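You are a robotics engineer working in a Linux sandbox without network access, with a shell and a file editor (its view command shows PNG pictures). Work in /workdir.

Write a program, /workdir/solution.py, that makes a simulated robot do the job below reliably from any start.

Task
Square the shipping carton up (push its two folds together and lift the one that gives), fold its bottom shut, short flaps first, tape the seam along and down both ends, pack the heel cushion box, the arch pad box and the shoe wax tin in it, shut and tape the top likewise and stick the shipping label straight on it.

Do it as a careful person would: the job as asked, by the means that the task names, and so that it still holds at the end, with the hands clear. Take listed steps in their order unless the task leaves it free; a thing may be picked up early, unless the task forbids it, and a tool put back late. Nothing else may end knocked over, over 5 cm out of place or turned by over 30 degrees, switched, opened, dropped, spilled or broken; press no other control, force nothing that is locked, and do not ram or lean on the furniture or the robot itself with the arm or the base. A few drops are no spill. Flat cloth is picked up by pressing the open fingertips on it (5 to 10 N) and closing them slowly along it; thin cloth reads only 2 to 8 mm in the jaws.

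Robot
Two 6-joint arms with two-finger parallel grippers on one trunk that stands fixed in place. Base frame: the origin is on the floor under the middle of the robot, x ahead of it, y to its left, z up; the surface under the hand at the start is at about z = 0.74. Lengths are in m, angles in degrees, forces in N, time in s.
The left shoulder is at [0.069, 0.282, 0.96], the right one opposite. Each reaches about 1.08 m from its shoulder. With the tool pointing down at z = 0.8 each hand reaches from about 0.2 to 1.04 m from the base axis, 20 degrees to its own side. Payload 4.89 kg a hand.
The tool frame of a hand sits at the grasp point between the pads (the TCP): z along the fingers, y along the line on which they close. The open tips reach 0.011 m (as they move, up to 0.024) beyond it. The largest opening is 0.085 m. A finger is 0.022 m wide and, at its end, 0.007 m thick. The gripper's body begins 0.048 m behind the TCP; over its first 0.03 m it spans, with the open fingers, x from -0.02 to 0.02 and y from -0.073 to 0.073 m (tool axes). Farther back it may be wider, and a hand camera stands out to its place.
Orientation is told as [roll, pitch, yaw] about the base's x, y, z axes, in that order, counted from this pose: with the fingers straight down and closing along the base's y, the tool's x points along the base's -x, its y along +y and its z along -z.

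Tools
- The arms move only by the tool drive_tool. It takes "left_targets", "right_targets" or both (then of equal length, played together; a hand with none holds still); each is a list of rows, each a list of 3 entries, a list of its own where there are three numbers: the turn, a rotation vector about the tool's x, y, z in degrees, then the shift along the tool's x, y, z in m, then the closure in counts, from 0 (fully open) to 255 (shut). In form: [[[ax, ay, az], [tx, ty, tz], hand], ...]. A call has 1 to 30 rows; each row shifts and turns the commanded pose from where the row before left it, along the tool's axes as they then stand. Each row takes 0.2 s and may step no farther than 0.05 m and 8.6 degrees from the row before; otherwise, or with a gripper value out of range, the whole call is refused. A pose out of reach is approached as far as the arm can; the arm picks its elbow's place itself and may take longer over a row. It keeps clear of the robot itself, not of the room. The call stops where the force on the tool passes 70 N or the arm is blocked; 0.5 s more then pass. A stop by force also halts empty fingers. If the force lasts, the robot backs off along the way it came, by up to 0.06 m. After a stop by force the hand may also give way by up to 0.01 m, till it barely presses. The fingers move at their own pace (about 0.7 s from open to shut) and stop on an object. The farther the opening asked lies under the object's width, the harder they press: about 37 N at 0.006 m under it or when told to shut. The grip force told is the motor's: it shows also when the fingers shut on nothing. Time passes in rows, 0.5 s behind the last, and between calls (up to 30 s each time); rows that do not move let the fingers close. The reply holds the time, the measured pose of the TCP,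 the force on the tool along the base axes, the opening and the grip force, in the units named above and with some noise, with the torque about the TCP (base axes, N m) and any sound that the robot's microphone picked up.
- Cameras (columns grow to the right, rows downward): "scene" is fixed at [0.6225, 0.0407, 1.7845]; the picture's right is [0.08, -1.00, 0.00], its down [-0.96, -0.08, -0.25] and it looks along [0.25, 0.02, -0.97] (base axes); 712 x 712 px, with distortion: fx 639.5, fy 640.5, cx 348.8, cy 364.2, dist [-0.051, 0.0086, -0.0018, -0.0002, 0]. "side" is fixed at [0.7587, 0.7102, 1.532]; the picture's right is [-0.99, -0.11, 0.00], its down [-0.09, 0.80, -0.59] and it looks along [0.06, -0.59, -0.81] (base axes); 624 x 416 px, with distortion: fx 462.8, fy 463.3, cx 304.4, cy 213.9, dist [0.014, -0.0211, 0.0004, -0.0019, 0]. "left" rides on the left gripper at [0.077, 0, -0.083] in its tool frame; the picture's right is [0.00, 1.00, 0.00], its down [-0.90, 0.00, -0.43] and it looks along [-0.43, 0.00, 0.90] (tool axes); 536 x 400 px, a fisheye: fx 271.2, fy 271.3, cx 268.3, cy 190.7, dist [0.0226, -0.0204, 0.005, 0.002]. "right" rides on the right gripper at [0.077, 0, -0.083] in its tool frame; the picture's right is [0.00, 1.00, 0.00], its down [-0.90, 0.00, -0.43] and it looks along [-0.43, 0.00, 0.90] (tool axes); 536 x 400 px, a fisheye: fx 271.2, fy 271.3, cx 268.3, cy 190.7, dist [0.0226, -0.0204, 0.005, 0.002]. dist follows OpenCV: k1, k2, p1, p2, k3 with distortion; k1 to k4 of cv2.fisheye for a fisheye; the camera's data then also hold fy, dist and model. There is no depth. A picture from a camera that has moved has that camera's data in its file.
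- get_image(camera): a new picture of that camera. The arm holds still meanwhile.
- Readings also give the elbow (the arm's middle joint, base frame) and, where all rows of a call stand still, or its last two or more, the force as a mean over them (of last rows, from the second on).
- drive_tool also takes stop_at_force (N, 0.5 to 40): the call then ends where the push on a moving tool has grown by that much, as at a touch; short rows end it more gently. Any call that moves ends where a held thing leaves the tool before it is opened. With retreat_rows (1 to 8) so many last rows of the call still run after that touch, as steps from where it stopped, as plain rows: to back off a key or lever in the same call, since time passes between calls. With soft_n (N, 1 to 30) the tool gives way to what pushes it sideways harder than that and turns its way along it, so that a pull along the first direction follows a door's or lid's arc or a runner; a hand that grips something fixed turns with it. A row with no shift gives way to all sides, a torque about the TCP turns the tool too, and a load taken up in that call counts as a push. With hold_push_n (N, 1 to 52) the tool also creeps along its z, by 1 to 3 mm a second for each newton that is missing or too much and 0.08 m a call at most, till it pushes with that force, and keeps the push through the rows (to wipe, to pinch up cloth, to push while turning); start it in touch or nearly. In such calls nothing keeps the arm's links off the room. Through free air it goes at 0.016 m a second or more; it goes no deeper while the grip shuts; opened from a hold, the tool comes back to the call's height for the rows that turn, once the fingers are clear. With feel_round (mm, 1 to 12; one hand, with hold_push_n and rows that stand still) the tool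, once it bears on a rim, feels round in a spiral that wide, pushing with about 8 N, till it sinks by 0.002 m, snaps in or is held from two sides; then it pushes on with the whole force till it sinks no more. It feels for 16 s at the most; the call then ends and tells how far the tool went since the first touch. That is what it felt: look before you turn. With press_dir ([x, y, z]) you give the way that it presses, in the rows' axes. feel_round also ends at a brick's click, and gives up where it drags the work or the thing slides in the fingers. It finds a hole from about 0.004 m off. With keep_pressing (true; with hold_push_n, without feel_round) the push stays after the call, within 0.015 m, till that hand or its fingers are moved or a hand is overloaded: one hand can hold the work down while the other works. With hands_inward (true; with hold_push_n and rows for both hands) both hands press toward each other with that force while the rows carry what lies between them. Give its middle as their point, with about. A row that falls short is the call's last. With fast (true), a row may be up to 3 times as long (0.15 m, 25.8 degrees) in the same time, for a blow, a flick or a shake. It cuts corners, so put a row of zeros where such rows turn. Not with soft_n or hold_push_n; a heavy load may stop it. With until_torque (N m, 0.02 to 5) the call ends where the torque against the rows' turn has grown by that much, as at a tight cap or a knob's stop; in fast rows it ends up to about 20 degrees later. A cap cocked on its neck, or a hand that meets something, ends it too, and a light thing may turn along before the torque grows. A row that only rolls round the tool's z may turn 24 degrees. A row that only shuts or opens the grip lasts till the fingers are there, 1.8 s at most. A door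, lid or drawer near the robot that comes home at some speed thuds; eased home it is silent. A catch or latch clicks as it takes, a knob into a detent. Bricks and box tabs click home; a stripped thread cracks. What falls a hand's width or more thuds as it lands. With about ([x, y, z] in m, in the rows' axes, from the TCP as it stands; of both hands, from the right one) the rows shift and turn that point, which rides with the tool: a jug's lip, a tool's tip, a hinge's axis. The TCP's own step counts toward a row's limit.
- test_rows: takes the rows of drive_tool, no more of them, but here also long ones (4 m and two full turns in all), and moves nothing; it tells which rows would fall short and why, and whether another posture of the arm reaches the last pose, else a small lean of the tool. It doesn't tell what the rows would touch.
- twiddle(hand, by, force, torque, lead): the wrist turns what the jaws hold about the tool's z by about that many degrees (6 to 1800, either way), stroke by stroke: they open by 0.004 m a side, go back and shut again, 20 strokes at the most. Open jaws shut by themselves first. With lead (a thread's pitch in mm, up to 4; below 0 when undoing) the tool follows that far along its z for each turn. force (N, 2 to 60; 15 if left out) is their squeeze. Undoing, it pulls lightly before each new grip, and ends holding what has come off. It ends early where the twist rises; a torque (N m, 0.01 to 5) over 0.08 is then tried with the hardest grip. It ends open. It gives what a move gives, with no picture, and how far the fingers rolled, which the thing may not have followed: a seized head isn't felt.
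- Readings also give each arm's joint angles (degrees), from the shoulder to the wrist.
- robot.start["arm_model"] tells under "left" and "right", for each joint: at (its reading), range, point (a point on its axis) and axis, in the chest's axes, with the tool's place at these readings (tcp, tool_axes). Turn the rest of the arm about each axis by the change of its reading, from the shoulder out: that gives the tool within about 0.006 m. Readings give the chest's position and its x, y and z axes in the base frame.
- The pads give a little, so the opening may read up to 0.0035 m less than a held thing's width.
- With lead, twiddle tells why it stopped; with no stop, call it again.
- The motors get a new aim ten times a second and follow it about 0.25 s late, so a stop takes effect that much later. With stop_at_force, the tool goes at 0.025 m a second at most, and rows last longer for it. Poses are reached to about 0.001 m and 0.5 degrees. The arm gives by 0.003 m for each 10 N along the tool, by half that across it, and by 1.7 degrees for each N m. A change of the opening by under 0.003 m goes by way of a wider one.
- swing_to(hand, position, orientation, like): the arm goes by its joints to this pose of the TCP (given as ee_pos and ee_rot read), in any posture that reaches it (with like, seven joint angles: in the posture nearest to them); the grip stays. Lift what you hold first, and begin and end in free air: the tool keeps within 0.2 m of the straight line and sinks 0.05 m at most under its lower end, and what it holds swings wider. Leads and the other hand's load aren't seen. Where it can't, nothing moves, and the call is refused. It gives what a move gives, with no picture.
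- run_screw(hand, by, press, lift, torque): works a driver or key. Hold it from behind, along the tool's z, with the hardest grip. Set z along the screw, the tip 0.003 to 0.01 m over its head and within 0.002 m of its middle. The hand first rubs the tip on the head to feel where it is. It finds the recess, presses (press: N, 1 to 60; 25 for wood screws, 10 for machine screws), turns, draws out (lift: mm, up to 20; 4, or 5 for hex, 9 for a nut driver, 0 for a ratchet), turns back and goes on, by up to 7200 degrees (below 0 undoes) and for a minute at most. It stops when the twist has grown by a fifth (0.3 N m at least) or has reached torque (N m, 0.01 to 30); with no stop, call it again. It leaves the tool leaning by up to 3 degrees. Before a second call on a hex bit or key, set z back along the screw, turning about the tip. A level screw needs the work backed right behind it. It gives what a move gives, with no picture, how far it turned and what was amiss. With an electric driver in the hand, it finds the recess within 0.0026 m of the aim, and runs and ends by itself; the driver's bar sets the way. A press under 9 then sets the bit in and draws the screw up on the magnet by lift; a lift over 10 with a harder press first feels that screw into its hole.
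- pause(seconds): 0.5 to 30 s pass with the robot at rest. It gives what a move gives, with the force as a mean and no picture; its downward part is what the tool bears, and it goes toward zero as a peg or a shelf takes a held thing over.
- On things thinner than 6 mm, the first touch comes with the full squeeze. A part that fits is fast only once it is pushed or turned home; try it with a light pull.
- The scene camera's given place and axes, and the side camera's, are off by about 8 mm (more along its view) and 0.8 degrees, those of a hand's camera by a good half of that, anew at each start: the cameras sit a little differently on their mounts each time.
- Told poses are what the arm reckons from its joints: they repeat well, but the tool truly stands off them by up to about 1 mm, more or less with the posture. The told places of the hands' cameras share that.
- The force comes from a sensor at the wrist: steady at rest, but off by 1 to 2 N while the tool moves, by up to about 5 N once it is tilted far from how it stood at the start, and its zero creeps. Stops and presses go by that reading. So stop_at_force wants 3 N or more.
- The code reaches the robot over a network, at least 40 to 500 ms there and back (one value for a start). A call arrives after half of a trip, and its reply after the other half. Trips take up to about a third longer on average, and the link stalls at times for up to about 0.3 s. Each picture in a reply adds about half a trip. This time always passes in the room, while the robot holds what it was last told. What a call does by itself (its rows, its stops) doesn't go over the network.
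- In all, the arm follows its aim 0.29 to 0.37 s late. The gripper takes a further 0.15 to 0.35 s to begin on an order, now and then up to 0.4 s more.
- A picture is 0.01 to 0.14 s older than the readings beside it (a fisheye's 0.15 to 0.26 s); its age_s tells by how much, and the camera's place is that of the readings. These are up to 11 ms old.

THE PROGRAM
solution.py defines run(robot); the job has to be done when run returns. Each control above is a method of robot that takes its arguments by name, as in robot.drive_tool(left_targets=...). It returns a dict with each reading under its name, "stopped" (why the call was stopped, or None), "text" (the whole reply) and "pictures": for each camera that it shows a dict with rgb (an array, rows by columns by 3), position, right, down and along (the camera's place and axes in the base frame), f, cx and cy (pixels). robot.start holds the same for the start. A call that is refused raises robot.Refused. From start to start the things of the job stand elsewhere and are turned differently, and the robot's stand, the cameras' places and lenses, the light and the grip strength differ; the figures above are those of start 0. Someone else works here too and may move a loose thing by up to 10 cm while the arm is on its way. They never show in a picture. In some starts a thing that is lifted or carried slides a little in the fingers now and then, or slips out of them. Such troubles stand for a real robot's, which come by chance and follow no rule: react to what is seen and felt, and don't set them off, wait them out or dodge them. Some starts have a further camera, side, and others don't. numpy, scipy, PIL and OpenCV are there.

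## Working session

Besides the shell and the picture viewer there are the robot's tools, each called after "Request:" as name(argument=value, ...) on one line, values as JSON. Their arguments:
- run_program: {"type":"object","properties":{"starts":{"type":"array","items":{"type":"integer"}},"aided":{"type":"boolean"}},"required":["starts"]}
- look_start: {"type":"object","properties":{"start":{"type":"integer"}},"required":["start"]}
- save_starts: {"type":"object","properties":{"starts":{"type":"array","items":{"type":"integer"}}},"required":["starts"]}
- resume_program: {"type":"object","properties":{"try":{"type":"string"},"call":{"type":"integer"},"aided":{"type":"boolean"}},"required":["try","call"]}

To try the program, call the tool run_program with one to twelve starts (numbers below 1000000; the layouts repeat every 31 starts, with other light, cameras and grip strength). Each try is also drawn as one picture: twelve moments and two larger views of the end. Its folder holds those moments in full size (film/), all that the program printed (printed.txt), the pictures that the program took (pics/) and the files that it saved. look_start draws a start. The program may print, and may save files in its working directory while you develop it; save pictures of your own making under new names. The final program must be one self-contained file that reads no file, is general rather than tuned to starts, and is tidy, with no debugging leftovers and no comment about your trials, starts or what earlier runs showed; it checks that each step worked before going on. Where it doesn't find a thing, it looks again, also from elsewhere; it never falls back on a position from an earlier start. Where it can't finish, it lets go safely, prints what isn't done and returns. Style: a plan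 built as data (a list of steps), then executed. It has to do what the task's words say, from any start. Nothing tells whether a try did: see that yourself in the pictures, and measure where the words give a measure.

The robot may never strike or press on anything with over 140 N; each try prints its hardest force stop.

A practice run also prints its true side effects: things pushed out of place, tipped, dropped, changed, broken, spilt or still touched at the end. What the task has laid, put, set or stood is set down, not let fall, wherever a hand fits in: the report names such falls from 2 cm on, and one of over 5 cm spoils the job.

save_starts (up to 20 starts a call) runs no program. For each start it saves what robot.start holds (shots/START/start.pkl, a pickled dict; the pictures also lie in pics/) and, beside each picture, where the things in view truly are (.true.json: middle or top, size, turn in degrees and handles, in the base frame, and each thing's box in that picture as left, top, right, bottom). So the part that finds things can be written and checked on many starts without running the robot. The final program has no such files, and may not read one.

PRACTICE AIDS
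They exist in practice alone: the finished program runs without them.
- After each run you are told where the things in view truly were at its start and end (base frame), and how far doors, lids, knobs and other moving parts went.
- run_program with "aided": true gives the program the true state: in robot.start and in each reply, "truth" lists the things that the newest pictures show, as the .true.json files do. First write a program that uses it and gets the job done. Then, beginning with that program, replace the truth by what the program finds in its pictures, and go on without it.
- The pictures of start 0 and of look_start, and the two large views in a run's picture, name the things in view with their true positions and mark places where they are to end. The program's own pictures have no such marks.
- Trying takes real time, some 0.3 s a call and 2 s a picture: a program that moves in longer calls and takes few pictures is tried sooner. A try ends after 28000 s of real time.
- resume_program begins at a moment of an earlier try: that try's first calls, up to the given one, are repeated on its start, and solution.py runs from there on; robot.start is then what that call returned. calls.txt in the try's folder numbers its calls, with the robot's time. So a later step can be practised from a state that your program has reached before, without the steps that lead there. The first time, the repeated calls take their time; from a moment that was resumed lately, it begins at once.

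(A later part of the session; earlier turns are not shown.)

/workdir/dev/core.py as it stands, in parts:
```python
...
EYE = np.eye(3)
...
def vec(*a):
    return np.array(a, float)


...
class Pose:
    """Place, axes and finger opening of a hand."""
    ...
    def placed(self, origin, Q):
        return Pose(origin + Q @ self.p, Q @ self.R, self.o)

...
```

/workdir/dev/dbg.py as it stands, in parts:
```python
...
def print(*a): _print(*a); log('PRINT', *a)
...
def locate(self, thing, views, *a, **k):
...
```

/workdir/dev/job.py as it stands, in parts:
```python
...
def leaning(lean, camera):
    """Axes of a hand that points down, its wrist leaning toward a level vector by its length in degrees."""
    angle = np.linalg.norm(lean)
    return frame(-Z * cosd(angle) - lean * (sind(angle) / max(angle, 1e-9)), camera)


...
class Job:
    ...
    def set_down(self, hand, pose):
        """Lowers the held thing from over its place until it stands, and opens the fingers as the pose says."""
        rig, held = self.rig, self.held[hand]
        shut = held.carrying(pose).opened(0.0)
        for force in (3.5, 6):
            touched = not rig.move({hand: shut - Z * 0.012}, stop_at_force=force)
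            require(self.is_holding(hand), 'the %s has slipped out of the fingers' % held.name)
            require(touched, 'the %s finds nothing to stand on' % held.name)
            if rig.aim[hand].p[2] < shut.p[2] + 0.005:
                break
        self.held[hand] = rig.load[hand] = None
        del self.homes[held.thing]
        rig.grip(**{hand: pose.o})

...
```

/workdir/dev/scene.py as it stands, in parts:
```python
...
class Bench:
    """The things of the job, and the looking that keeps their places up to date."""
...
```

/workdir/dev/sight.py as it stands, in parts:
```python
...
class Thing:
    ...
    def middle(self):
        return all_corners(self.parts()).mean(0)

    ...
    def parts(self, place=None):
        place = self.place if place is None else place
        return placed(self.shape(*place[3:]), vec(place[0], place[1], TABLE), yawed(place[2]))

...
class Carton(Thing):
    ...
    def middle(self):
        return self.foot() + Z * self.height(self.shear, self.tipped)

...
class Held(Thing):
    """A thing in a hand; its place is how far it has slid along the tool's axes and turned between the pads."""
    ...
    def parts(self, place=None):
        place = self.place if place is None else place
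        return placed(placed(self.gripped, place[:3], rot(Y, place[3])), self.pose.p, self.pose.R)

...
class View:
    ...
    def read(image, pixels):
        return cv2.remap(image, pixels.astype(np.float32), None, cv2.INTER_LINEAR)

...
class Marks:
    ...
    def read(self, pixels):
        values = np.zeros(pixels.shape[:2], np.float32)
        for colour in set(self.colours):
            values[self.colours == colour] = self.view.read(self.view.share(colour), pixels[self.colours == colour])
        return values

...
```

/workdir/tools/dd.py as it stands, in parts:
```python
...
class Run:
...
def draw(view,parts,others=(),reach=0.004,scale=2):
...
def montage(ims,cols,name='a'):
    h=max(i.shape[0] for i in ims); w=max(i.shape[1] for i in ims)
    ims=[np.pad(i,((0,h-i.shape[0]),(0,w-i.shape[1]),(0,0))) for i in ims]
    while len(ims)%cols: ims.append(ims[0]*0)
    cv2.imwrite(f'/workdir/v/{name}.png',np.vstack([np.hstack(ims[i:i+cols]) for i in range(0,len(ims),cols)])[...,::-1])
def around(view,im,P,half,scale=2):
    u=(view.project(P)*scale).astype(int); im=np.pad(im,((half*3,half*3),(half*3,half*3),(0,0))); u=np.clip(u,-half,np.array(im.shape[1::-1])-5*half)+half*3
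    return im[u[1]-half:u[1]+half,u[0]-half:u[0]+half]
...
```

```bash
cd /workdir && sed -i 's/touched = not rig.move({hand: shut - Z \* 0.012}, stop_at_force=force)/touched = not rig.move({hand: shut - Z * 0.012}, step=0.004, stop_at_force=force)/' dev/job.py && cat > /tmp/a.py <<'E'
exec(open('/workdir/tools/dd.py').read())
class Dummy: room={}
def conv(th):
    th.elsewhere=[]
    if isinstance(th,Carton): th.place=np.r_[th.place,th.__dict__.pop('tipped',0)]
    if isinstance(th,Tin): th.size=vec(.055,.055,.025)
for name in ('029_start2','029_start0'):
    R=Run(name)
    for i,f in enumerate(R.fits):
        if isinstance(f['thing'],Held):
            if isinstance(f['thing'].thing,Tin):
                th,views,o,f=R.fit(i); t=th.thing; t.size=vec(.055,.055,.025)
                g=Pose(Z*0.028,leaning(-Y*8,-Y),0).placed(Z*t.place[3],EYE); h=Held(t,g,np.zeros((1,4))); h.pose=th.pose
                fit=refine(h,h.place,views); print(i,'HELD tin',fit.place*[1000,1000,1000,1],fit[1:])
            continue
        if not isinstance(f['thing'],(Tin,Carton)) or f['true'] is None: continue
        th,views,o,f=R.fit(i); conv(th)
        b=Bench(Dummy()); b.others=lambda t:o; b.floor_under=lambda a:a.place[3]
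        rigid=f['args'][1].get('firmness')==0 or (isinstance(th,Tin) and 'region' not in f['args'][1])
        if isinstance(th,Carton) and th.bottom_shut: th.place[3]=f['true'][3]+0.7
        if isinstance(th,Tin): th.place[3]=0.009
        last=[]; _r=refine
        def refine(*a,**k): last.append(_r(*a,**k)); return last[-1]
        c=time.process_time(); ok=b.locate(th,views,rigid=rigid,region=f['args'][1].get('region')); refine=_r
        e=th.place[:len(f['true'])]-f['true']; e[:2]*=1000
        print(i,th.name[:6],'rigid' if rigid else '',ok,e if isinstance(th,Carton) else e[:2],' '.join('%.2f'%l.share for l in last),last[0].seen,'cpu %.1f'%(time.process_time()-c))
E
python3 /tmp/a.py | cut -c1-150
```

```text
4 shoe w  True [0.8 0.1] 0.57 0.25 0.15 362 cpu 0.5
6 carton rigid True [-0.7 -0.3 -0.2  0.   0.   0. ] 0.99 376 cpu 0.1
7 carton  True [-1.  -0.  -0.2  0.1  0.   0. ] 0.98 0.98 0.98 0.97 0.34 0.36 0.34 0.16 485 cpu 1.2
12 shoe w rigid True [0.5 0.2] 0.67 0.67 0.16 0.65 198 cpu 0.2
14 carton rigid True [-0.3  0.4 -0.3  0.1  0.   0. ] 0.70 0.70 0.26 0.70 519 cpu 0.9
15 carton  True [-0.  -0.7  0.5 -0.8  0.   0. ] 0.85 0.33 0.33 0.34 0.46 0.87 0.85 0.49 571 cpu 1.4
20 shoe w rigid True [0.6 0.2] 0.67 0.67 0.14 0.17 132 cpu 0.3
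22 carton rigid True [ 0.3 -0.6  0.4 -0.8  0.   0. ] 0.79 363 cpu 0.2
23 carton  True [ 1.4 -1.5 -0.1  0.6  0.4  0.6] 0.79 0.62 0.47 0.48 650 cpu 0.7
28 shoe w rigid True [0.7 0.3] 0.66 0.66 0.67 0.12 132 cpu 0.3
30 carton rigid True [ 1.4 -1.4  0.1  0.6  0.4  0.6] 0.75 418 cpu 0.2
31 carton  True [ 1.2 -0.8 -0.6 -0.1  0.8  0.7] 0.73 0.60 0.42 0.49 0.73 0.23 0.22 664 cpu 1.6
36 shoe w rigid True [0.7 0.3] 0.67 0.65 0.67 0.12 132 cpu 0.3
38 carton rigid True [  0.7  -0.9  -0.3  -0.1 -71.2   0.7] 0.67 0.68 0.16 0.19 496 cpu 0.9
39 carton  True [ 0.5 -1.8 -0.6  0.5  0.6  0.8] 0.75 0.65 0.49 0.57 719 cpu 0.8
44 shoe w rigid True [0.7 0.3] 0.67 0.67 0.67 0.12 132 cpu 0.3
46 carton rigid True [-0.2 -0.8 -0.3  0.5  0.6  0.8] 0.82 397 cpu 0.2
47 carton  True [ 1.  -1.4 -0.3 -0.1 -3.4 -0.3] 0.81 0.48 0.54 0.65 679 cpu 0.8
52 shoe w rigid True [0.6 0.2] 0.58 0.58 0.15 0.15 152 cpu 0.3
55 carton rigid True [ 1.2 -1.5 -0.1 -0.1 -3.4 -0.3] 0.87 415 cpu 0.1
58 carton  True [ 0.5 -1.9 -0.4  1.3 -0.3 -1.3] 0.79 0.51 0.56 0.69 493 cpu 0.8
59 carton rigid True [ 0.  -1.4  0.4  0.7 -0.3 -1.3] 0.76 365 cpu 0.2
60 carton  True [ 0.2 -0.5 -0.1  1.   0.   0. ] 0.87 524 cpu 0.2
64 shoe w rigid True [0.6 0.2] 0.69 0.69 0.14 0.14 132 cpu 0.3
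67 carton rigid True [-0.1 -0.4  0.2  0.7  0.   0. ] 0.66 0.66 0.26 0.69 233 cpu 0.9
68 carton  True [ 1.5 -0.7  0.1 -0.7  1.4  1.3] 0.82 0.61 0.41 0.43 459 cpu 0.7
72 shoe w rigid True [0.4 0.2] 0.67 0.67 0.67 0.16 132 cpu 0.3
75 carton rigid True [ 1.2 -1.6 -0.1  0.7  0.8  1.3] 0.75 267 cpu 0.2
76 carton  True [ 0.8 -0.5 -0.4  0.3  1.1  1.4] 0.85 0.64 0.35 0.41 486 cpu 0.7
80 shoe w rigid True [0.4 0.1] 0.69 0.69 0.69 0.13 132 cpu 0.3
84 carton rigid True [-1.4  0.1  0.2  0.7  1.   1.6] 0.57 0.58 0.34 0.20 204 cpu 0.6
88 carton rigid True [-0.9 -0.1  0.2  0.7  0.6  1.3] 0.66 0.66 0.38 0.15 192 cpu 0.7
91 shoe w rigid True [ 0.8 -1.2] 0.89 132 cpu 0.1
92 carton rigid True [-0.3 -1.  -0.   0.7  0.9  1.2] 0.68 0.68 0.29 0.40 183 cpu 0.7
93 HELD tin [-4.7  1.2 -2.   1.8] (np.float64(0.875), np.float64(5.053327207474899), np.int64(40))
94 shoe w rigid False [4.6 6.2] 0.18 0.26 0.18 0.17 72 cpu 0.2
95 carton rigid True [ -0.9  -1.3  -0.1   0.7 -72.2   0.8] 0.62 0.62 0.19 0.26 370 cpu 0.9
96 carton  True [-1.1 -2.4 -0.8 -0.6 30.2  1.2] 0.78 0.72 0.40 0.53 596 cpu 0.7
100 carton rigid True [-1.1 -2.  -0.4  0.7  0.   0. ] 0.86 327 cpu 0.1
101 carton  True [ 1.  -0.7 -0.3  0.  -1.3 -0.2] 0.84 0.60 0.59 0.65 565 cpu 0.7
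106 carton rigid True [ 0.7 -0.5  0.2  0.7 -1.1 -0.2] 0.86 357 cpu 0.1
109 carton  True [ 0.2 -1.1 -0.6 -1.2 -2.2 -0.9] 0.82 0.57 0.57 0.74 494 cpu 0.7
111 carton rigid True [-0.4 -1.4  0.4  0.7 -1.4 -1.1] 0.86 383 cpu 0.1
112 carton  True [ 0.1 -1.1 -0.2 -0.3 -1.3 -2. ] 0.85 0.58 0.66 0.82 472 cpu 0.7
4 shoe w  True [0.6 0.9] 0.57 0.27 0.11 396 cpu 0.5
12 shoe w rigid True [0.9 1.2] 0.65 0.65 0.12 0.12 198 cpu 0.3
20 shoe w rigid True [0.8 1.1] 0.65 0.65 0.13 0.13 198 cpu 0.3
22 carton rigid True [-0.4  0.2 -0.5  0.   0.   0. ] 0.74 0.74 0.74 0.24 462 cpu 0.9
23 carton  True [-0.1 -1.6  0.3 -1.4  0.   0. ] 0.88 0.31 0.30 0.30 0.50 0.87 0.88 0.54 562 cpu 1.3
28 shoe w rigid True [0.8 1.1] 0.70 0.70 0.14 0.09 132 cpu 0.3
30 carton rigid True [-0.6 -2.   0.3 -1.4  0.   0. ] 0.71 0.70 0.29 0.28 330 cpu 0.8
31 carton  True [ 1.3 -0.2 -0.4  0.4 -2.1  1.1] 0.81 0.58 0.46 0.45 664 cpu 0.7
36 shoe w rigid True [0.8 1.4] 0.67 0.67 0.14 0.12 132 cpu 0.2
38 carton rigid True [ 1.5  0.4  0.3  0.4 -2.1  1.1] 0.66 0.65 0.27 0.20 438 cpu 0.9
39 carton  True [ 0.7 -1.3 -0.8  0.1  1.   1.4] 0.59 0.48 0.31 0.41 0.59 0.17 0.23 717 cpu 1.6
44 shoe w rigid True [0.8 1.4] 0.63 0.62 0.11 0.14 132 cpu 0.2
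46 carton rigid True [-0.2 -1.4  0.1  0.1  1.   1.4] 0.54 0.56 0.19 0.22 508 cpu 0.9
47 carton  True [ 0.6 -2.6 -1.2  1.2  2.1  0.6] 0.56 0.54 0.45 0.51 0.58 0.19 0.17 685 cpu 1.5
52 shoe w rigid True [0.9 1.3] 0.64 0.64 0.17 0.13 132 cpu 0.2
54 carton rigid True [-1.   0.6 -0.2  1.2  2.1  0.6] 0.67 0.66 0.65 0.24 360 cpu 0.9
55 carton  True [ 1.1 -2.4 -0.8  0.7 -4.2 -1.4] 0.55 0.36 0.39 0.46 0.55 0.27 0.46 652 cpu 1.5
60 shoe w rigid True [0.7 1.3] 0.58 0.58 0.16 0.12 137 cpu 0.3
63 carton rigid True [  1.6  -2.1  -0.5   0.7  -5.5 -41.7] 0.63 0.63 0.36 0.60 398 cpu 0.6
66 carton  True [-0.5 -2.8 -1.3  2.4  0.1 -1.7] 0.68 0.41 0.43 0.56 0.68 0.30 0.18 444 cpu 1.7
67 carton rigid False [-3.5 -7.8 52.8  0.7 90.  88.5] 0.44 0.44 0.13 0.21 281 cpu 1.0
68 carton  True [-1.  -1.1  0.1  1.6  0.   0. ] 0.76 512 cpu 0.2
72 shoe w rigid True [0.8 1.2] 0.64 0.64 0.14 0.11 132 cpu 0.3
75 carton rigid False [-1.  -1.1  0.1  0.7  0.   0. ] 0.45 0.44 0.40 0.19 218 cpu 0.9
76 carton  True [ 1.1 -1.3 -0.  -0.7  2.5  2.3] 0.82 0.60 0.41 0.39 450 cpu 0.7
80 shoe w rigid True [0.8 1.1] 0.69 0.69 0.12 0.11 132 cpu 0.2
83 carton rigid True [1.3 0.7 0.2 0.7 3.3 2.5] 0.65 0.65 0.33 0.22 254 cpu 0.9
84 carton  True [-0.7 -2.1 -1.1 -0.7  1.8  1.7] 0.73 0.54 0.32 0.31 0.72 0.16 0.42 490 cpu 1.5
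88 shoe w rigid True [0.7 1.1] 0.65 0.66 0.13 0.13 135 cpu 0.3
92 carton rigid True [-2.1 -3.   0.8  0.7  1.6  3.1] 0.66 0.66 0.27 0.26 173 cpu 0.6
96 carton rigid True [-1.6 -3.1  0.1  0.7  0.2  3.8] 0.81 175 cpu 0.1
99 shoe w rigid True [-0.5 -0.2] 0.81 129 cpu 0.1
100 carton rigid True [-2.1 -2.8 -0.4  0.7  0.6  4.3] 0.53 0.55 0.30 0.26 146 cpu 0.6
101 HELD tin [-5.3  0.4  0.4  1.7] (np.float64(0.8409090909090909), np.float64(7.058940311093815), np.int64(44))
102 shoe w rigid False [3.5 4.9] 0.25 0.21 0.24 0.22 68 cpu 0.2
103 carton rigid True [-0.8 -1.3 -0.2  0.7 -0.3  2.8] 0.56 0.56 0.24 0.21 337 cpu 0.8
104 carton  True [-2.  -3.1 -1.2 -1.5 30.4  0.9] 0.66 0.62 0.36 0.53 0.67 0.22 0.35 574 cpu 1.5
108 carton rigid True [-1.7 -1.4 -0.2  0.7  0.   0. ] 0.54 0.54 0.10 0.17 292 cpu 0.8
109 carton  True [ 0.2 -1.3  0.1 -0.2  2.7 -0.2] 0.80 0.57 0.56 0.66 559 cpu 0.7
114 carton rigid True [  0.1  -0.8   0.3   0.7   1.2 -40.9] 0.80 352 cpu 0.1
117 carton  True [-0.2 -1.8 -0.9 -1.6  0.  -1.5] 0.82 0.59 0.56 0.74 431 cpu 0.6
119 carton rigid True [-0.7 -1.5  0.3  0.7  0.  -2.1] 0.87 372 cpu 0.1
120 carton  True [-0.1 -1.6 -0.2 -0.3  0.3 -2. ] 0.80 0.56 0.59 0.76 437 cpu 0.6
```

```bash
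cd /workdir && cat > /tmp/a.py <<'E'
exec(open('/workdir/tools/dd.py').read())
def conv(th):
    th.elsewhere=[]
    if isinstance(th,Carton): th.place=np.r_[th.place,th.__dict__.pop('tipped',0)]
R=Run('029_start0'); ims=[]
for i in (47,75,100):
    th,views,o,f=R.fit(i); conv(th); th.place[:6]=f['true']
    for v in views:
        if len(ims)<8: ims.append(around(v,draw(v,th.parts(),o,scale=1.5),th.middle(),230,1.5))
montage(ims,4)
print({k:np.round(v*[1000,1000,1000,1,1,1],2) for k,v in f['fixes'].items()})
E
python3 /tmp/a.py; grep "loc#47\|loc#55\|loc#75\|loc#100" runs/029_start0/log.txt | cut -c1-220
```

```text
{'scene': array([33.9, -2.1, -3.1,  0.4,  2. ,  0.2]), 'left': array([ 1.1,  6.8,  0.3, -0.3, -0.2, -0.4]), 'right': array([ 0.4, -3.8, 14.2,  0.4, -0.5, -0.1])}
   loc#47 carton 725.1 26.9 48.7 89.4 72.1 0.6 | sh 0.56 fm 142 n 685 fits 7 cpu 1.9 | err 0.6 -2.6 -1.2 1.2 2.1 0.6 ftf=1 lbf=66 lw=88 rbf=74 z881 tilt90
   loc#55 carton 725.1 27.1 49.1 89.1 84.5 48.3 | sh 0.55 fm 127 n 652 fits 7 cpu 1.6 | err 1.1 -2.4 -0.8 0.7 -4.2 -1.4 bbf=47 fbf=52 ftf=1 lbf=89 lw=88 rbf=89 z881 tilt90
   loc#75 carton 735.3 29.8 1.5 90.0 0.0 0.0 | sh 0.55 fm 54 n 220 fits 4 cpu 1.1 | err -1.7 -0.2 0.5 1.6 0.0 0.0 bbf=90 fbf=90 ftf=1 lbf=90 lw=88 z925 tilt180
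   loc#100 carton 732.5 24.8 49.7 90.0 -0.3 2.5 | sh 0.79 fm 47 n 167 fits 7 cpu 1.1 | err -1.5 -3.7 0.1 1.6 -0.3 1.8 bbf=90 ftf=1 lbf=90 lw=88 rbf=90 z792 tilt90
```

View /workdir/v/a.png

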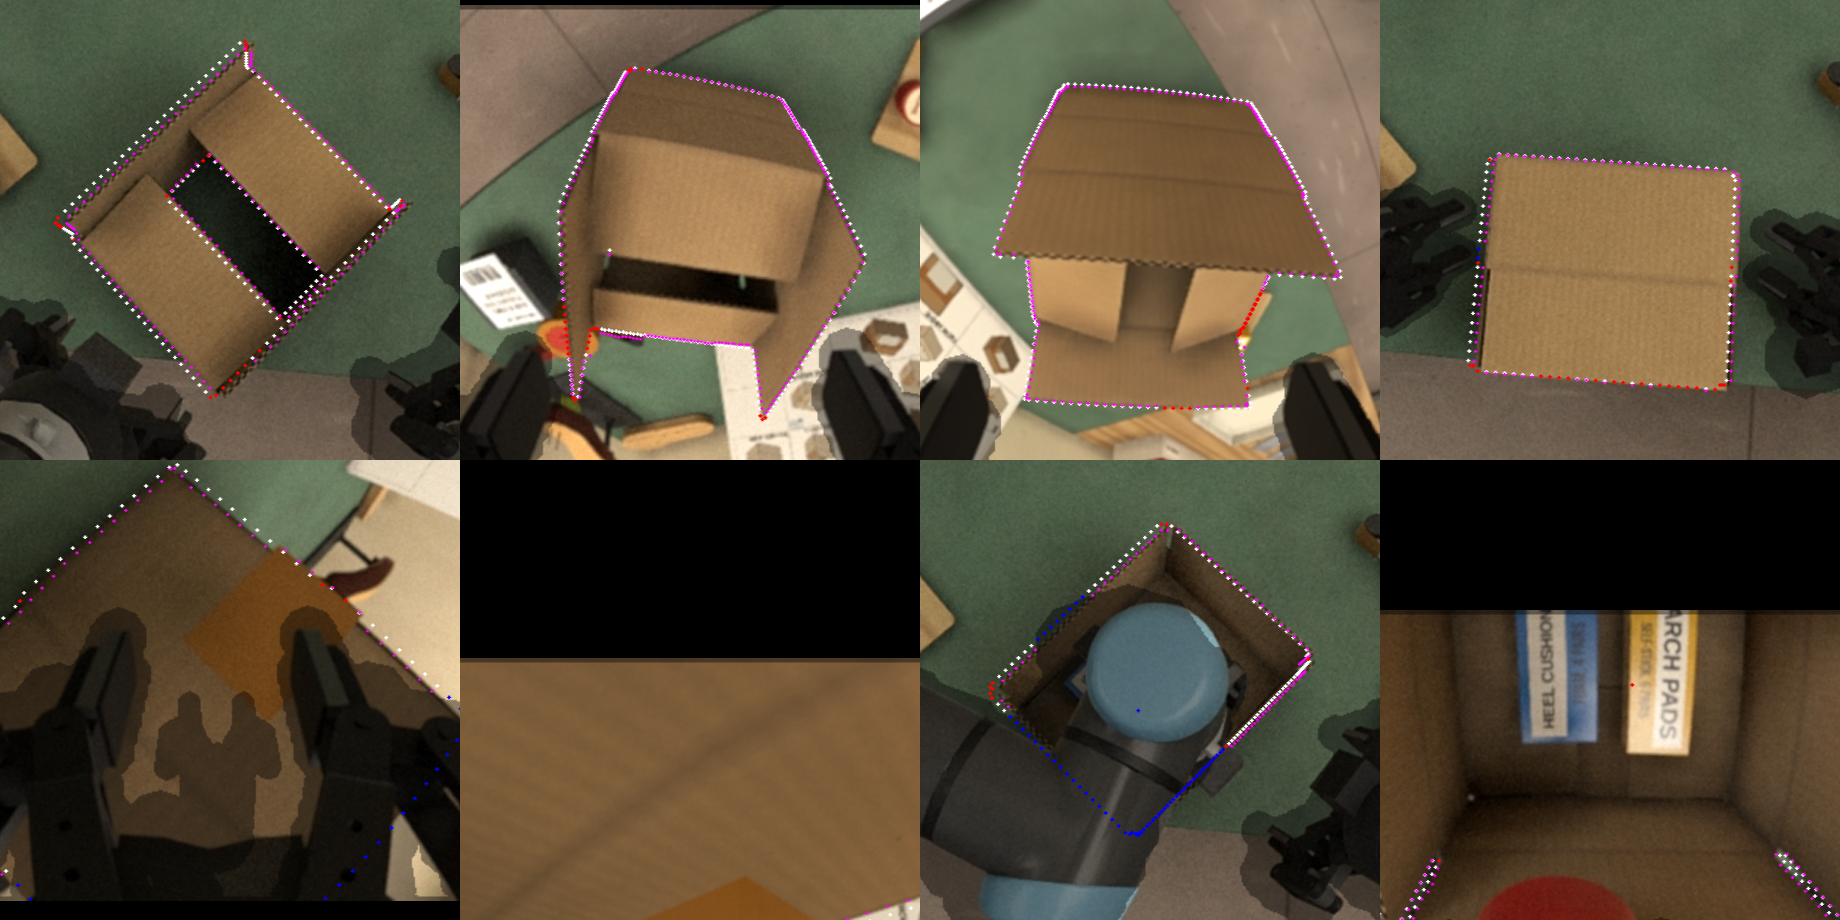

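```bash
cd /workdir; ls; wc -l dev/*.py; cat dev/core.py
```

```text
__pycache__
bak
dev
pics
runs
shots
solution.py
start0
tools
v
   436 dev/core.py
   155 dev/dbg.py
    39 dev/dbg_old.py
    19 dev/e1.py
    29 dev/e10.py
    15 dev/e11.py
    25 dev/e12.py
    19 dev/e2.py
    28 dev/e3.py
    27 dev/e4.py
    42 dev/e5.py
    34 dev/e6.py
    38 dev/e7.py
    34 dev/e8.py
     7 dev/e9.py
   686 dev/job.py
    47 dev/kin.py
    96 dev/lib0.py
    44 dev/ops.py
    21 dev/s1.py
   166 dev/scene.py
   486 dev/sight.py
    12 dev/tp.py
  2505 total
import re
from collections import Counter, namedtuple
from contextlib import suppress
from itertools import product

import cv2
import numpy as np
from scipy.optimize import least_squares
from scipy.spatial.transform import Rotation

X, Y, Z = np.eye(3)
EYE = np.eye(3)
HANDS = ('left', 'right')
SIDE, OTHER = {'left': 1, 'right': -1}, {'left': 'right', 'right': 'left'}
TABLE = 0.74
OPEN = 0.085


class Failure(Exception):
    """A step did not work."""


def require(condition, complaint):
    if not condition:
        raise Failure(complaint)


# ---------------------------------------------------------------- geometry

def vec(*a):
    return np.array(a, float)


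def unit(v):
    return np.asarray(v, float) / np.linalg.norm(v)


def cosd(a):
    return np.cos(np.radians(a))


def sind(a):
    return np.sin(np.radians(a))


def wrap(a, period=360):
    return (a + period / 2) % period - period / 2


def rot(axis, deg):
    return Rotation.from_rotvec(unit(axis) * np.radians(deg)).as_matrix()


def turn_between(a, b):
    """Rotation vector (degrees, in a's axes) that takes a to b."""
    return np.degrees(Rotation.from_matrix(a.T @ b).as_rotvec())


def yawed(deg):
    c, s = cosd(deg), sind(deg)
    return np.array([[c, -s, 0], [s, c, 0], [0, 0, 1]])


def frame(z, x):
    z = unit(z)
    x = unit(x - z * (x @ z))
    return np.column_stack([x, np.cross(z, x), z])


DOWN = np.diag([-1., 1., -1.])


def tip_length(opening):
    """How far the fingertips reach beyond the grasp point."""
    return 0.024 - 0.057 * (1 - np.sqrt(1 - ((opening / 2 - 0.005) / 0.057) ** 2))


class Pose:
    """Place, axes and finger opening of a hand."""

    def __init__(self, p, R, o):
        self.p, self.R, self.o = np.asarray(p, float), R, o

    @staticmethod
    def tip(point, R, o=0.0):
        return Pose(point - R[:, 2] * tip_length(o), R, o)

    def __add__(self, shift):
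        return Pose(self.p + shift, self.R, self.o)

    def __sub__(self, shift):
        return self + -shift

    def opened(self, o):
        return Pose(self.p, self.R, o)

    def back(self, distance):
        return self - distance * self.R[:, 2]

    def placed(self, origin, Q):
        return Pose(origin + Q @ self.p, Q @ self.R, self.o)

    def inverse(self):
        """Origin and axes of the outer frame as seen from the hand."""
        return -self.p @ self.R, self.R.T


# -------------------------------------------------------------- kinematics

SHOULDER = vec(0.06, -0.42, 0.96)
UPPER, FORE, OFFSET, WRIST, TOOL = 0.425, 0.392, 0.134, 0.1, 0.242
LOW = vec(-100, -80, 13, -50, 14, -171)
HIGH = vec(100, 105, 155, 268, 166, 171)


def mirror(hand):
    return vec(1, -SIDE[hand] * 1., 1)


def joints(hand, pose):
    """Joint angles for a pose; out of reach, they leave their working range."""
    m = mirror(hand)
    x, z = pose.R[:, 0] * m, pose.R[:, 2] * m
    d = pose.p * m - TOOL * z - SHOULDER
    q1 = np.arctan2(d[1], d[0]) - np.arcsin(min(1, OFFSET / np.hypot(d[0], d[1])))
    a, n = vec(np.cos(q1), np.sin(q1), 0), vec(-np.sin(q1), np.cos(q1), 0)
    q5 = np.arccos(np.clip(z @ n, -1, 1))
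    e = np.cross(z, n) / (np.sin(q5) + 1e-9)
    u, v = (d - WRIST * e) @ a, d[2] - WRIST * e[2]
    q3 = np.arccos(np.clip((u * u + v * v - UPPER ** 2 - FORE ** 2) / (2 * UPPER * FORE), -1, 1))
    q2 = np.arctan2(u, v) - np.arctan2(FORE * np.sin(q3), UPPER + FORE * np.cos(q3))
    q4 = (np.degrees(q2 + q3 - np.arctan2(e @ a, e[2])) + 166) % 360 - 76
    q6 = np.arctan2(np.cross(x, e) @ z, -e @ x)
    return np.degrees([q1, q2, q3, np.radians(q4), q5, q6])


def slack(q):
    """Degrees by which the joints stay inside their working range."""
    return min((q - LOW).min(), (HIGH - q).min())


def chain(hand, q):
    """Tool place, tool axes and the arm's links (ends and radius) at these joint angles."""
    q1, q2, q3, q4, q5, q6 = np.radians(q)
    a, n = vec(np.cos(q1), np.sin(q1), 0), vec(-np.sin(q1), np.cos(q1), 0)
    elbow = SHOULDER + UPPER * (np.sin(q2) * a + np.cos(q2) * Z)
    w1 = elbow + FORE * (np.sin(q2 + q3) * a + np.cos(q2 + q3) * Z)
    phi = q2 + q3 - q4 + np.pi / 2
    e, f = np.sin(phi) * a + np.cos(phi) * Z, np.cos(phi) * a - np.sin(phi) * Z
    w = w1 + OFFSET * n + WRIST * e
    z = np.cos(q5) * n + np.sin(q5) * f
    x = -e * np.cos(q6) + (np.cos(q5) * f - np.sin(q5) * n) * -np.sin(q6)
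    m = mirror(hand)
    ends = np.array([(SHOULDER + 0.138 * n, elbow + 0.138 * n), (elbow + 0.138 * n, elbow - 0.02 * n),
                     (elbow + 0.007 * n, w1 + 0.007 * n), (w1 - 0.02 * n, w1 + OFFSET * n),
                     (w1 + OFFSET * n - 0.02 * e, w), (w - 0.02 * z, w + 0.11 * z)]) * m
    x, z = x * m, z * m
    return w * m + TOOL * z, np.column_stack([x, np.cross(z, x), z]), ends


LINK_BALLS = [(i, t, r) for i, (count, r) in enumerate(
    ((9, .06), (4, .06), (11, .046), (5, .046), (4, .044), (5, .042))) for t in np.linspace(0, 1, count)]
LINK_INDEX, LINK_SHARE, LINK_RADIUS = (np.array(c) for c in zip(*LINK_BALLS))


def balls_along(a, b, r, spacing=1.0):
    a, b = np.array(a, float), np.array(b, float)
    count = int(np.linalg.norm(b - a) / max(r * spacing, 0.008)) + 2
    return np.c_[np.linspace(a, b, count), np.full(count, r)]


def hand_balls(o, known={}):
    """The gripper and its camera as balls (x, y, z, radius) in the tool frame."""
    o = round(o, 3)
    if o not in known:
        t, k = tip_length(o), o / OPEN
        parts = [((0, 0, -0.14), (0, 0, -0.105), 0.0385), ((0, -0.02, -0.082), (0, 0.02, -0.082), 0.02),
                 ((0.084, 0, -0.098), (0.084, 0, -0.098), 0.024), ((0.03, 0, -0.125), (0.08, 0, -0.115), 0.012)]
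        for s in (-1, 1):
            for x in (-0.007, 0.007):
                knee = (x, s * (o / 2 + 0.0257), t - 0.051)
                parts += [((x, s * (o / 2 + 0.0035), t - 0.004), (x, s * (o / 2 + 0.0035), t - 0.036), 0.004),
                          ((x, s * (o / 2 + 0.007), t - 0.035), knee, 0.006),
                          (knee, (x, s * (0.0552 + 0.007 * k), -0.0635 - 0.024 * k ** 1.5), 0.007),
                          ((2 * x, s * (o / 2 + 0.0077), t - 0.0445), (2 * x, s * 0.0132, -0.0775), 0.006)]
        known[o] = np.vstack([balls_along(*part, spacing=1.5) for part in parts])
    return known[o]


def moved_balls(balls, origin, R):
    return np.c_[origin + balls[:, :3] @ R.T, balls[:, 3]]


def arm_balls(hand, q, o, load=None):
    p, R, ends = chain(hand, q)
    links = ends[LINK_INDEX, 0] + (ends[LINK_INDEX, 1] - ends[LINK_INDEX, 0]) * LINK_SHARE[:, None]
    tool = hand_balls(o) if load is None else np.vstack([hand_balls(o), load])
    return np.vstack([np.c_[links, LINK_RADIUS], moved_balls(tool, p, R)])


def ball_gap(a, b):
    square = (a[:, :3] ** 2).sum(1)[:, None] + (b[:, :3] ** 2).sum(1) - 2 * a[:, :3] @ b[:, :3].T
    return (np.sqrt(np.maximum(square, 0)) - a[:, 3:] - b[:, 3]).min()


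class Blocks:
    """The boxes that enclose some prisms, each given by the corners of its floor and its lid."""

    def __init__(self, prisms):
        self.R = np.array([frame(high[0] - low[0], low[1] - low[0]) for low, high in prisms])
        local = [corners.reshape(-1, 3) @ R for corners, R in zip(prisms, self.R)]
        low, high = np.array([p.min(0) for p in local]), np.array([p.max(0) for p in local])
        self.middle, self.half = (low + high)[:, None] / 2, (high - low)[:, None] / 2

    def gap(self, balls):
        d = np.abs(balls[:, :3] @ self.R - self.middle) - self.half
        return (np.sqrt((np.maximum(d, 0) ** 2).sum(2)) + np.minimum(d.max(2), 0) - balls[:, 3]).min()


# ------------------------------------------------------------------ motion

ROW_SHIFT, ROW_TURN, MAX_ROWS = 0.048, 8.4, 30
AXIAL_GIVE, SIDE_GIVE = 0.00035, 0.00044
JOINT_WEIGHT = vec(1.6, 1.6, 1.2, 1, 1, 0.8)


def line(a, b, step=ROW_SHIFT, turn=ROW_TURN, count=None):
    """Poses from a (left out) to b."""
    spin = turn_between(a.R, b.R)
    count = count or row_count(a, b, step, turn)
    return [Pose(a.p + (b.p - a.p) * f, a.R @ Rotation.from_rotvec(np.radians(spin * f)).as_matrix(), b.o)
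            for f in np.arange(1, count + 1) / count]


def row_count(a, b, step=ROW_SHIFT, turn=ROW_TURN):
    need = max(np.linalg.norm(b.p - a.p) / step, np.linalg.norm(turn_between(a.R, b.R)) / turn)
    return max(1, int(np.ceil(need - 1e-6)))


class Rig:
    """The two arms, with a model of what stands around them."""

    def __init__(self, robot):
        self.robot = robot
        self.reading = robot.start
        self.room = {}
        self.load = dict.fromkeys(HANDS)
        self.aim = {h: self.measured(h) for h in HANDS}
        self.random = np.random.default_rng(1)

    def measured(self, hand):
        angles = Rotation.from_euler('xyz', self.reading[hand + '_ee_rot'], degrees=True)
        return Pose(self.reading[hand + '_ee_pos'], angles.as_matrix() @ DOWN, self.opening(hand))

    def opening(self, hand):
        return float(np.clip(self.reading[hand + '_opening'], 0, OPEN))

    def force(self, hand):
        return np.array(self.reading[hand + '_contact_force'])

    def torque(self, hand):
        return np.array(self.reading[hand + '_ft_torque'])

    def heard(self, sound):
        return re.search(r'heard:.*\b%s\b' % sound, self.reading['text']) is not None

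    def pause(self, seconds=0.5):
        self.reading = self.robot.pause(seconds=seconds)

    def play(self, tracks, may_stop=False, **options):
        """Drives the hands through their rows of poses; tells whether they got through unstopped."""
        length, first = max(len(t) for t in tracks.values()), 0
        while first < length:
            targets, meant, last = {}, dict(self.aim), min(first + MAX_ROWS, length)
            for hand, track in tracks.items():
                rows, at = [], self.aim[hand]
                for i in range(first, last):
                    to = track[min(i, len(track) - 1)]
                    rows.append([turn_between(at.R, to.R).round(4).tolist(), (at.R.T @ (to.p - at.p)).round(6).tolist(),
                                 int(np.clip(round(255 * (1 - to.o / OPEN)), 0, 255))])
                    at = to
                targets[hand + '_targets'], meant[hand] = rows, at
            self.reading = self.robot.drive_tool(**targets, **options)
            self.aim.update(meant)
            stopped, short = self.reading['stopped'], 'out of reach' in self.reading['text']
            for hand in HANDS:
                if stopped or hand + ' hand out of reach' in self.reading['text']:
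                    self.aim[hand] = self.measured(hand).opened(self.aim[hand].o)
            require(not short, 'a hand fell short of its aim')
            if stopped:
                row = re.search(r'row (\d+) \((left|right) hand\): the held thing left', stopped)
                if row and self.load[row[2]] is None:
                    first = min(first + int(row[1]), length - 1)
                    rest = [{h: tracks[h][min(i, len(tracks[h]) - 1)] if h in tracks else meant[h] for h in HANDS}
                            for i in range(first, length)]
                    return self.move(*rest, may_stop=may_stop, **options)
                require(may_stop or 'stop_at_force' in options, 'a move was ' + stopped.split(';')[0])
                return False
            first = last
        return True

    def move(self, *stations, step=ROW_SHIFT, turn=ROW_TURN, dwell=0, **options):
        """Straight moves through stations, each a dict of hand: pose."""
        hands = [h for h in HANDS if any(h in s for s in stations)]
        tracks = {h: [self.aim[h]] for h in hands}
        for station in stations:
            pairs = {h: (tracks[h][-1], station.get(h, tracks[h][-1])) for h in hands}
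            count = max(row_count(a, b, step, turn) for a, b in pairs.values())
            for h, (a, b) in pairs.items():
                tracks[h] += line(a, b, count=count)
        return self.play({h: t[1:] + t[-1:] * dwell for h, t in tracks.items()}, **options)

    def grip(self, **openings):
        return self.move({h: self.aim[h].opened(o) for h, o in openings.items()}, may_stop=True)

    def bear_down(self, hand, force, idle):
        """Adjusts a hand that presses downward until it does so with about this force."""
        for _ in range(3):
            missing = force - (self.force(hand) - idle)[2]
            if abs(missing) > 3:
                self.move({hand: self.aim[hand] - Z * np.clip(missing * AXIAL_GIVE, -0.004, 0.004)}, dwell=2)

    def body(self, hand, pose=None):
        pose = pose or self.aim[hand]
        return arm_balls(hand, joints(hand, pose), pose.o, self.load[hand])

    def room_gap(self, balls, ignore=()):
        return min(blocks.gap(balls) for name, blocks in self.room.items() if name not in ignore)

    def leeway(self, stations, ignore=(), floor=-1.0):
        """The least gap at these stations; a degree that a joint has to spare counts as 2 mm."""
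        least = 1.0
        for station in stations:
            for hand, pose in station.items():
                least = min(least, slack(joints(hand, pose)) * 0.002)
            if least > floor:
                bodies = [self.body(hand, pose) for hand, pose in station.items()]
                least = min(least, self.room_gap(np.vstack(bodies), ignore), ball_gap(*bodies) if len(bodies) > 1 else 1)
            if least <= floor:
                break
        return least

    def choose(self, options, stations, ignore=(), enough=0.02):
        """The first option whose stations leave enough leeway, else the one that leaves most."""
        best, most = None, -1.0
        for option in options:
            leeway = self.leeway(stations(option), ignore, most)
            if leeway > most:
                best, most = option, leeway
            if most >= enough:
                break
        require(most > -0.002, 'there is no room for the arms')
        return best

    def travel(self, goals, margin=0.025):
        """Brings hands to their goal poses on ways that keep clear of the room and of each other."""
        for hand, goal in goals.items():
            require(slack(joints(hand, goal)) > -6, 'a pose is out of reach for the %s hand' % hand)
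        for order in (list(goals), list(goals)[::-1]):
            where, tracks = dict(self.aim), {}
            for hand in order:
                other = OTHER[hand]
                way = self.find_way(hand, where[hand], goals[hand], self.body(other, where[other]), margin)
                if way is None:
                    break
                tracks[hand], where[hand] = way, goals[hand]
            else:
                return self.play(self.interleave(tracks, margin))
        raise Failure('no clear way for the arms')

    def interleave(self, tracks, margin):
        """Lets the second hand start as early as it can without meeting the first."""
        if len(tracks) < 2:
            return tracks
        (a, first), (b, second) = tracks.items()
        balls_a, balls_b = [self.body(a, p) for p in first], [self.body(b, p) for p in second]
        least = min(margin, ball_gap(balls_a[-1], balls_b[-1]), ball_gap(self.body(a), self.body(b))) - 0.003
        for wait in range(0, len(first), 3):
            if all(ball_gap(balls_a[min(i + wait, len(first) - 1)], balls_b[min(i, len(second) - 1)]) > least
                   for i in range(max(len(second), len(first) - wait))):
                break
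        else:
            wait = len(first)
        return {a: first, b: [self.aim[b]] * wait + second}

    def find_way(self, hand, start, goal, other, margin):
        """Rows of poses from start to goal, found in joint space; None if there is no way."""
        def gaps(q, o):
            balls = arm_balls(hand, q, o, self.load[hand])
            return np.array([ball_gap(balls, other)] + [blocks.gap(balls) for blocks in self.room.values()])

        def clear(q):
            ease = min(np.abs(q - q0).max(), np.abs(q - q1).max()) * 0.002
            return all((gaps(q, o) >= np.minimum(margin, least + ease)).all() for o in openings)

        def free(a, b):
            count = int(np.abs((b - a) * JOINT_WEIGHT).max() / 2.5) + 2
            shares = np.linspace(0, 1, count)[1:]
            return all(clear(a + (b - a) * f) for f in np.r_[shares[2::4], np.delete(shares, np.s_[2::4])])

        def length(path):
            return sum(np.linalg.norm((b - a) * JOINT_WEIGHT) for a, b in zip(path, path[1:]))

        def escapes(pose):
            shifts = [Z * 0.04, Z * 0.1, Z * 0.2, Z * 0.3, -0.07 * pose.R[:, 2], -0.14 * pose.R[:, 2] + 0.05 * Z,
                      vec(-0.1, 0, 0.12), vec(-0.15, 0.1 * SIDE[hand], 0.22), vec(0, 0.1 * SIDE[hand], 0.1)]
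            found = [joints(hand, pose + s) for s in shifts]
            return [joints(hand, pose)] + [q for q in found if slack(q) > 0]

        q0, q1 = joints(hand, start), joints(hand, goal)
        openings = {start.o, goal.o} if self.load[hand] is None else {self.opening(hand)}
        least = np.min([gaps(q, o) for q in (q0, q1) for o in openings], axis=0) - 0.003
        if least[0] < -0.003:
            return None
        outs = [q for q in escapes(start) if free(q0, q)]
        ins = [q for q in escapes(goal) if free(q, q1)]
        paths = sorted(([q0, a, b, q1] for a in outs for b in ins), key=length)
        path = next((p for p in paths if free(p[1], p[2])), None)
        for _ in range(400 if path is None and outs and ins else 0):
            a, b = outs[self.random.integers(len(outs))], ins[self.random.integers(len(ins))]
            middle = (a + b) / 2 + self.random.normal(0, 1, 6) * vec(15, 15, 18, 25, 25, 30)
            if slack(middle) > 0 and clear(middle) and free(a, middle) and free(middle, b):
                path = [q0, a, middle, b, q1]
                break
        if path is None:
            return None
        rows, last = [], start
        fine = [a + (b - a) * f for a, b in zip(path, path[1:])
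                for f in np.linspace(0, 1, int(np.abs((b - a) * JOINT_WEIGHT).max() / 0.7) + 2)[1:]]
        poses = [Pose(*chain(hand, q)[:2], goal.o) for q in fine[:-1]] + [goal]
        corners = [np.abs(q[None] - np.array(path[1:-1])).max(1).min() < 1e-9 for q in fine]
        for pose, following, corner in zip(poses, poses[1:], corners):
            if row_count(last, following) > 1 or (corner and row_count(last, pose, 0.01, 2) > 1):
                rows.append(pose)
                last = pose
        return rows + line(last, goal)
```

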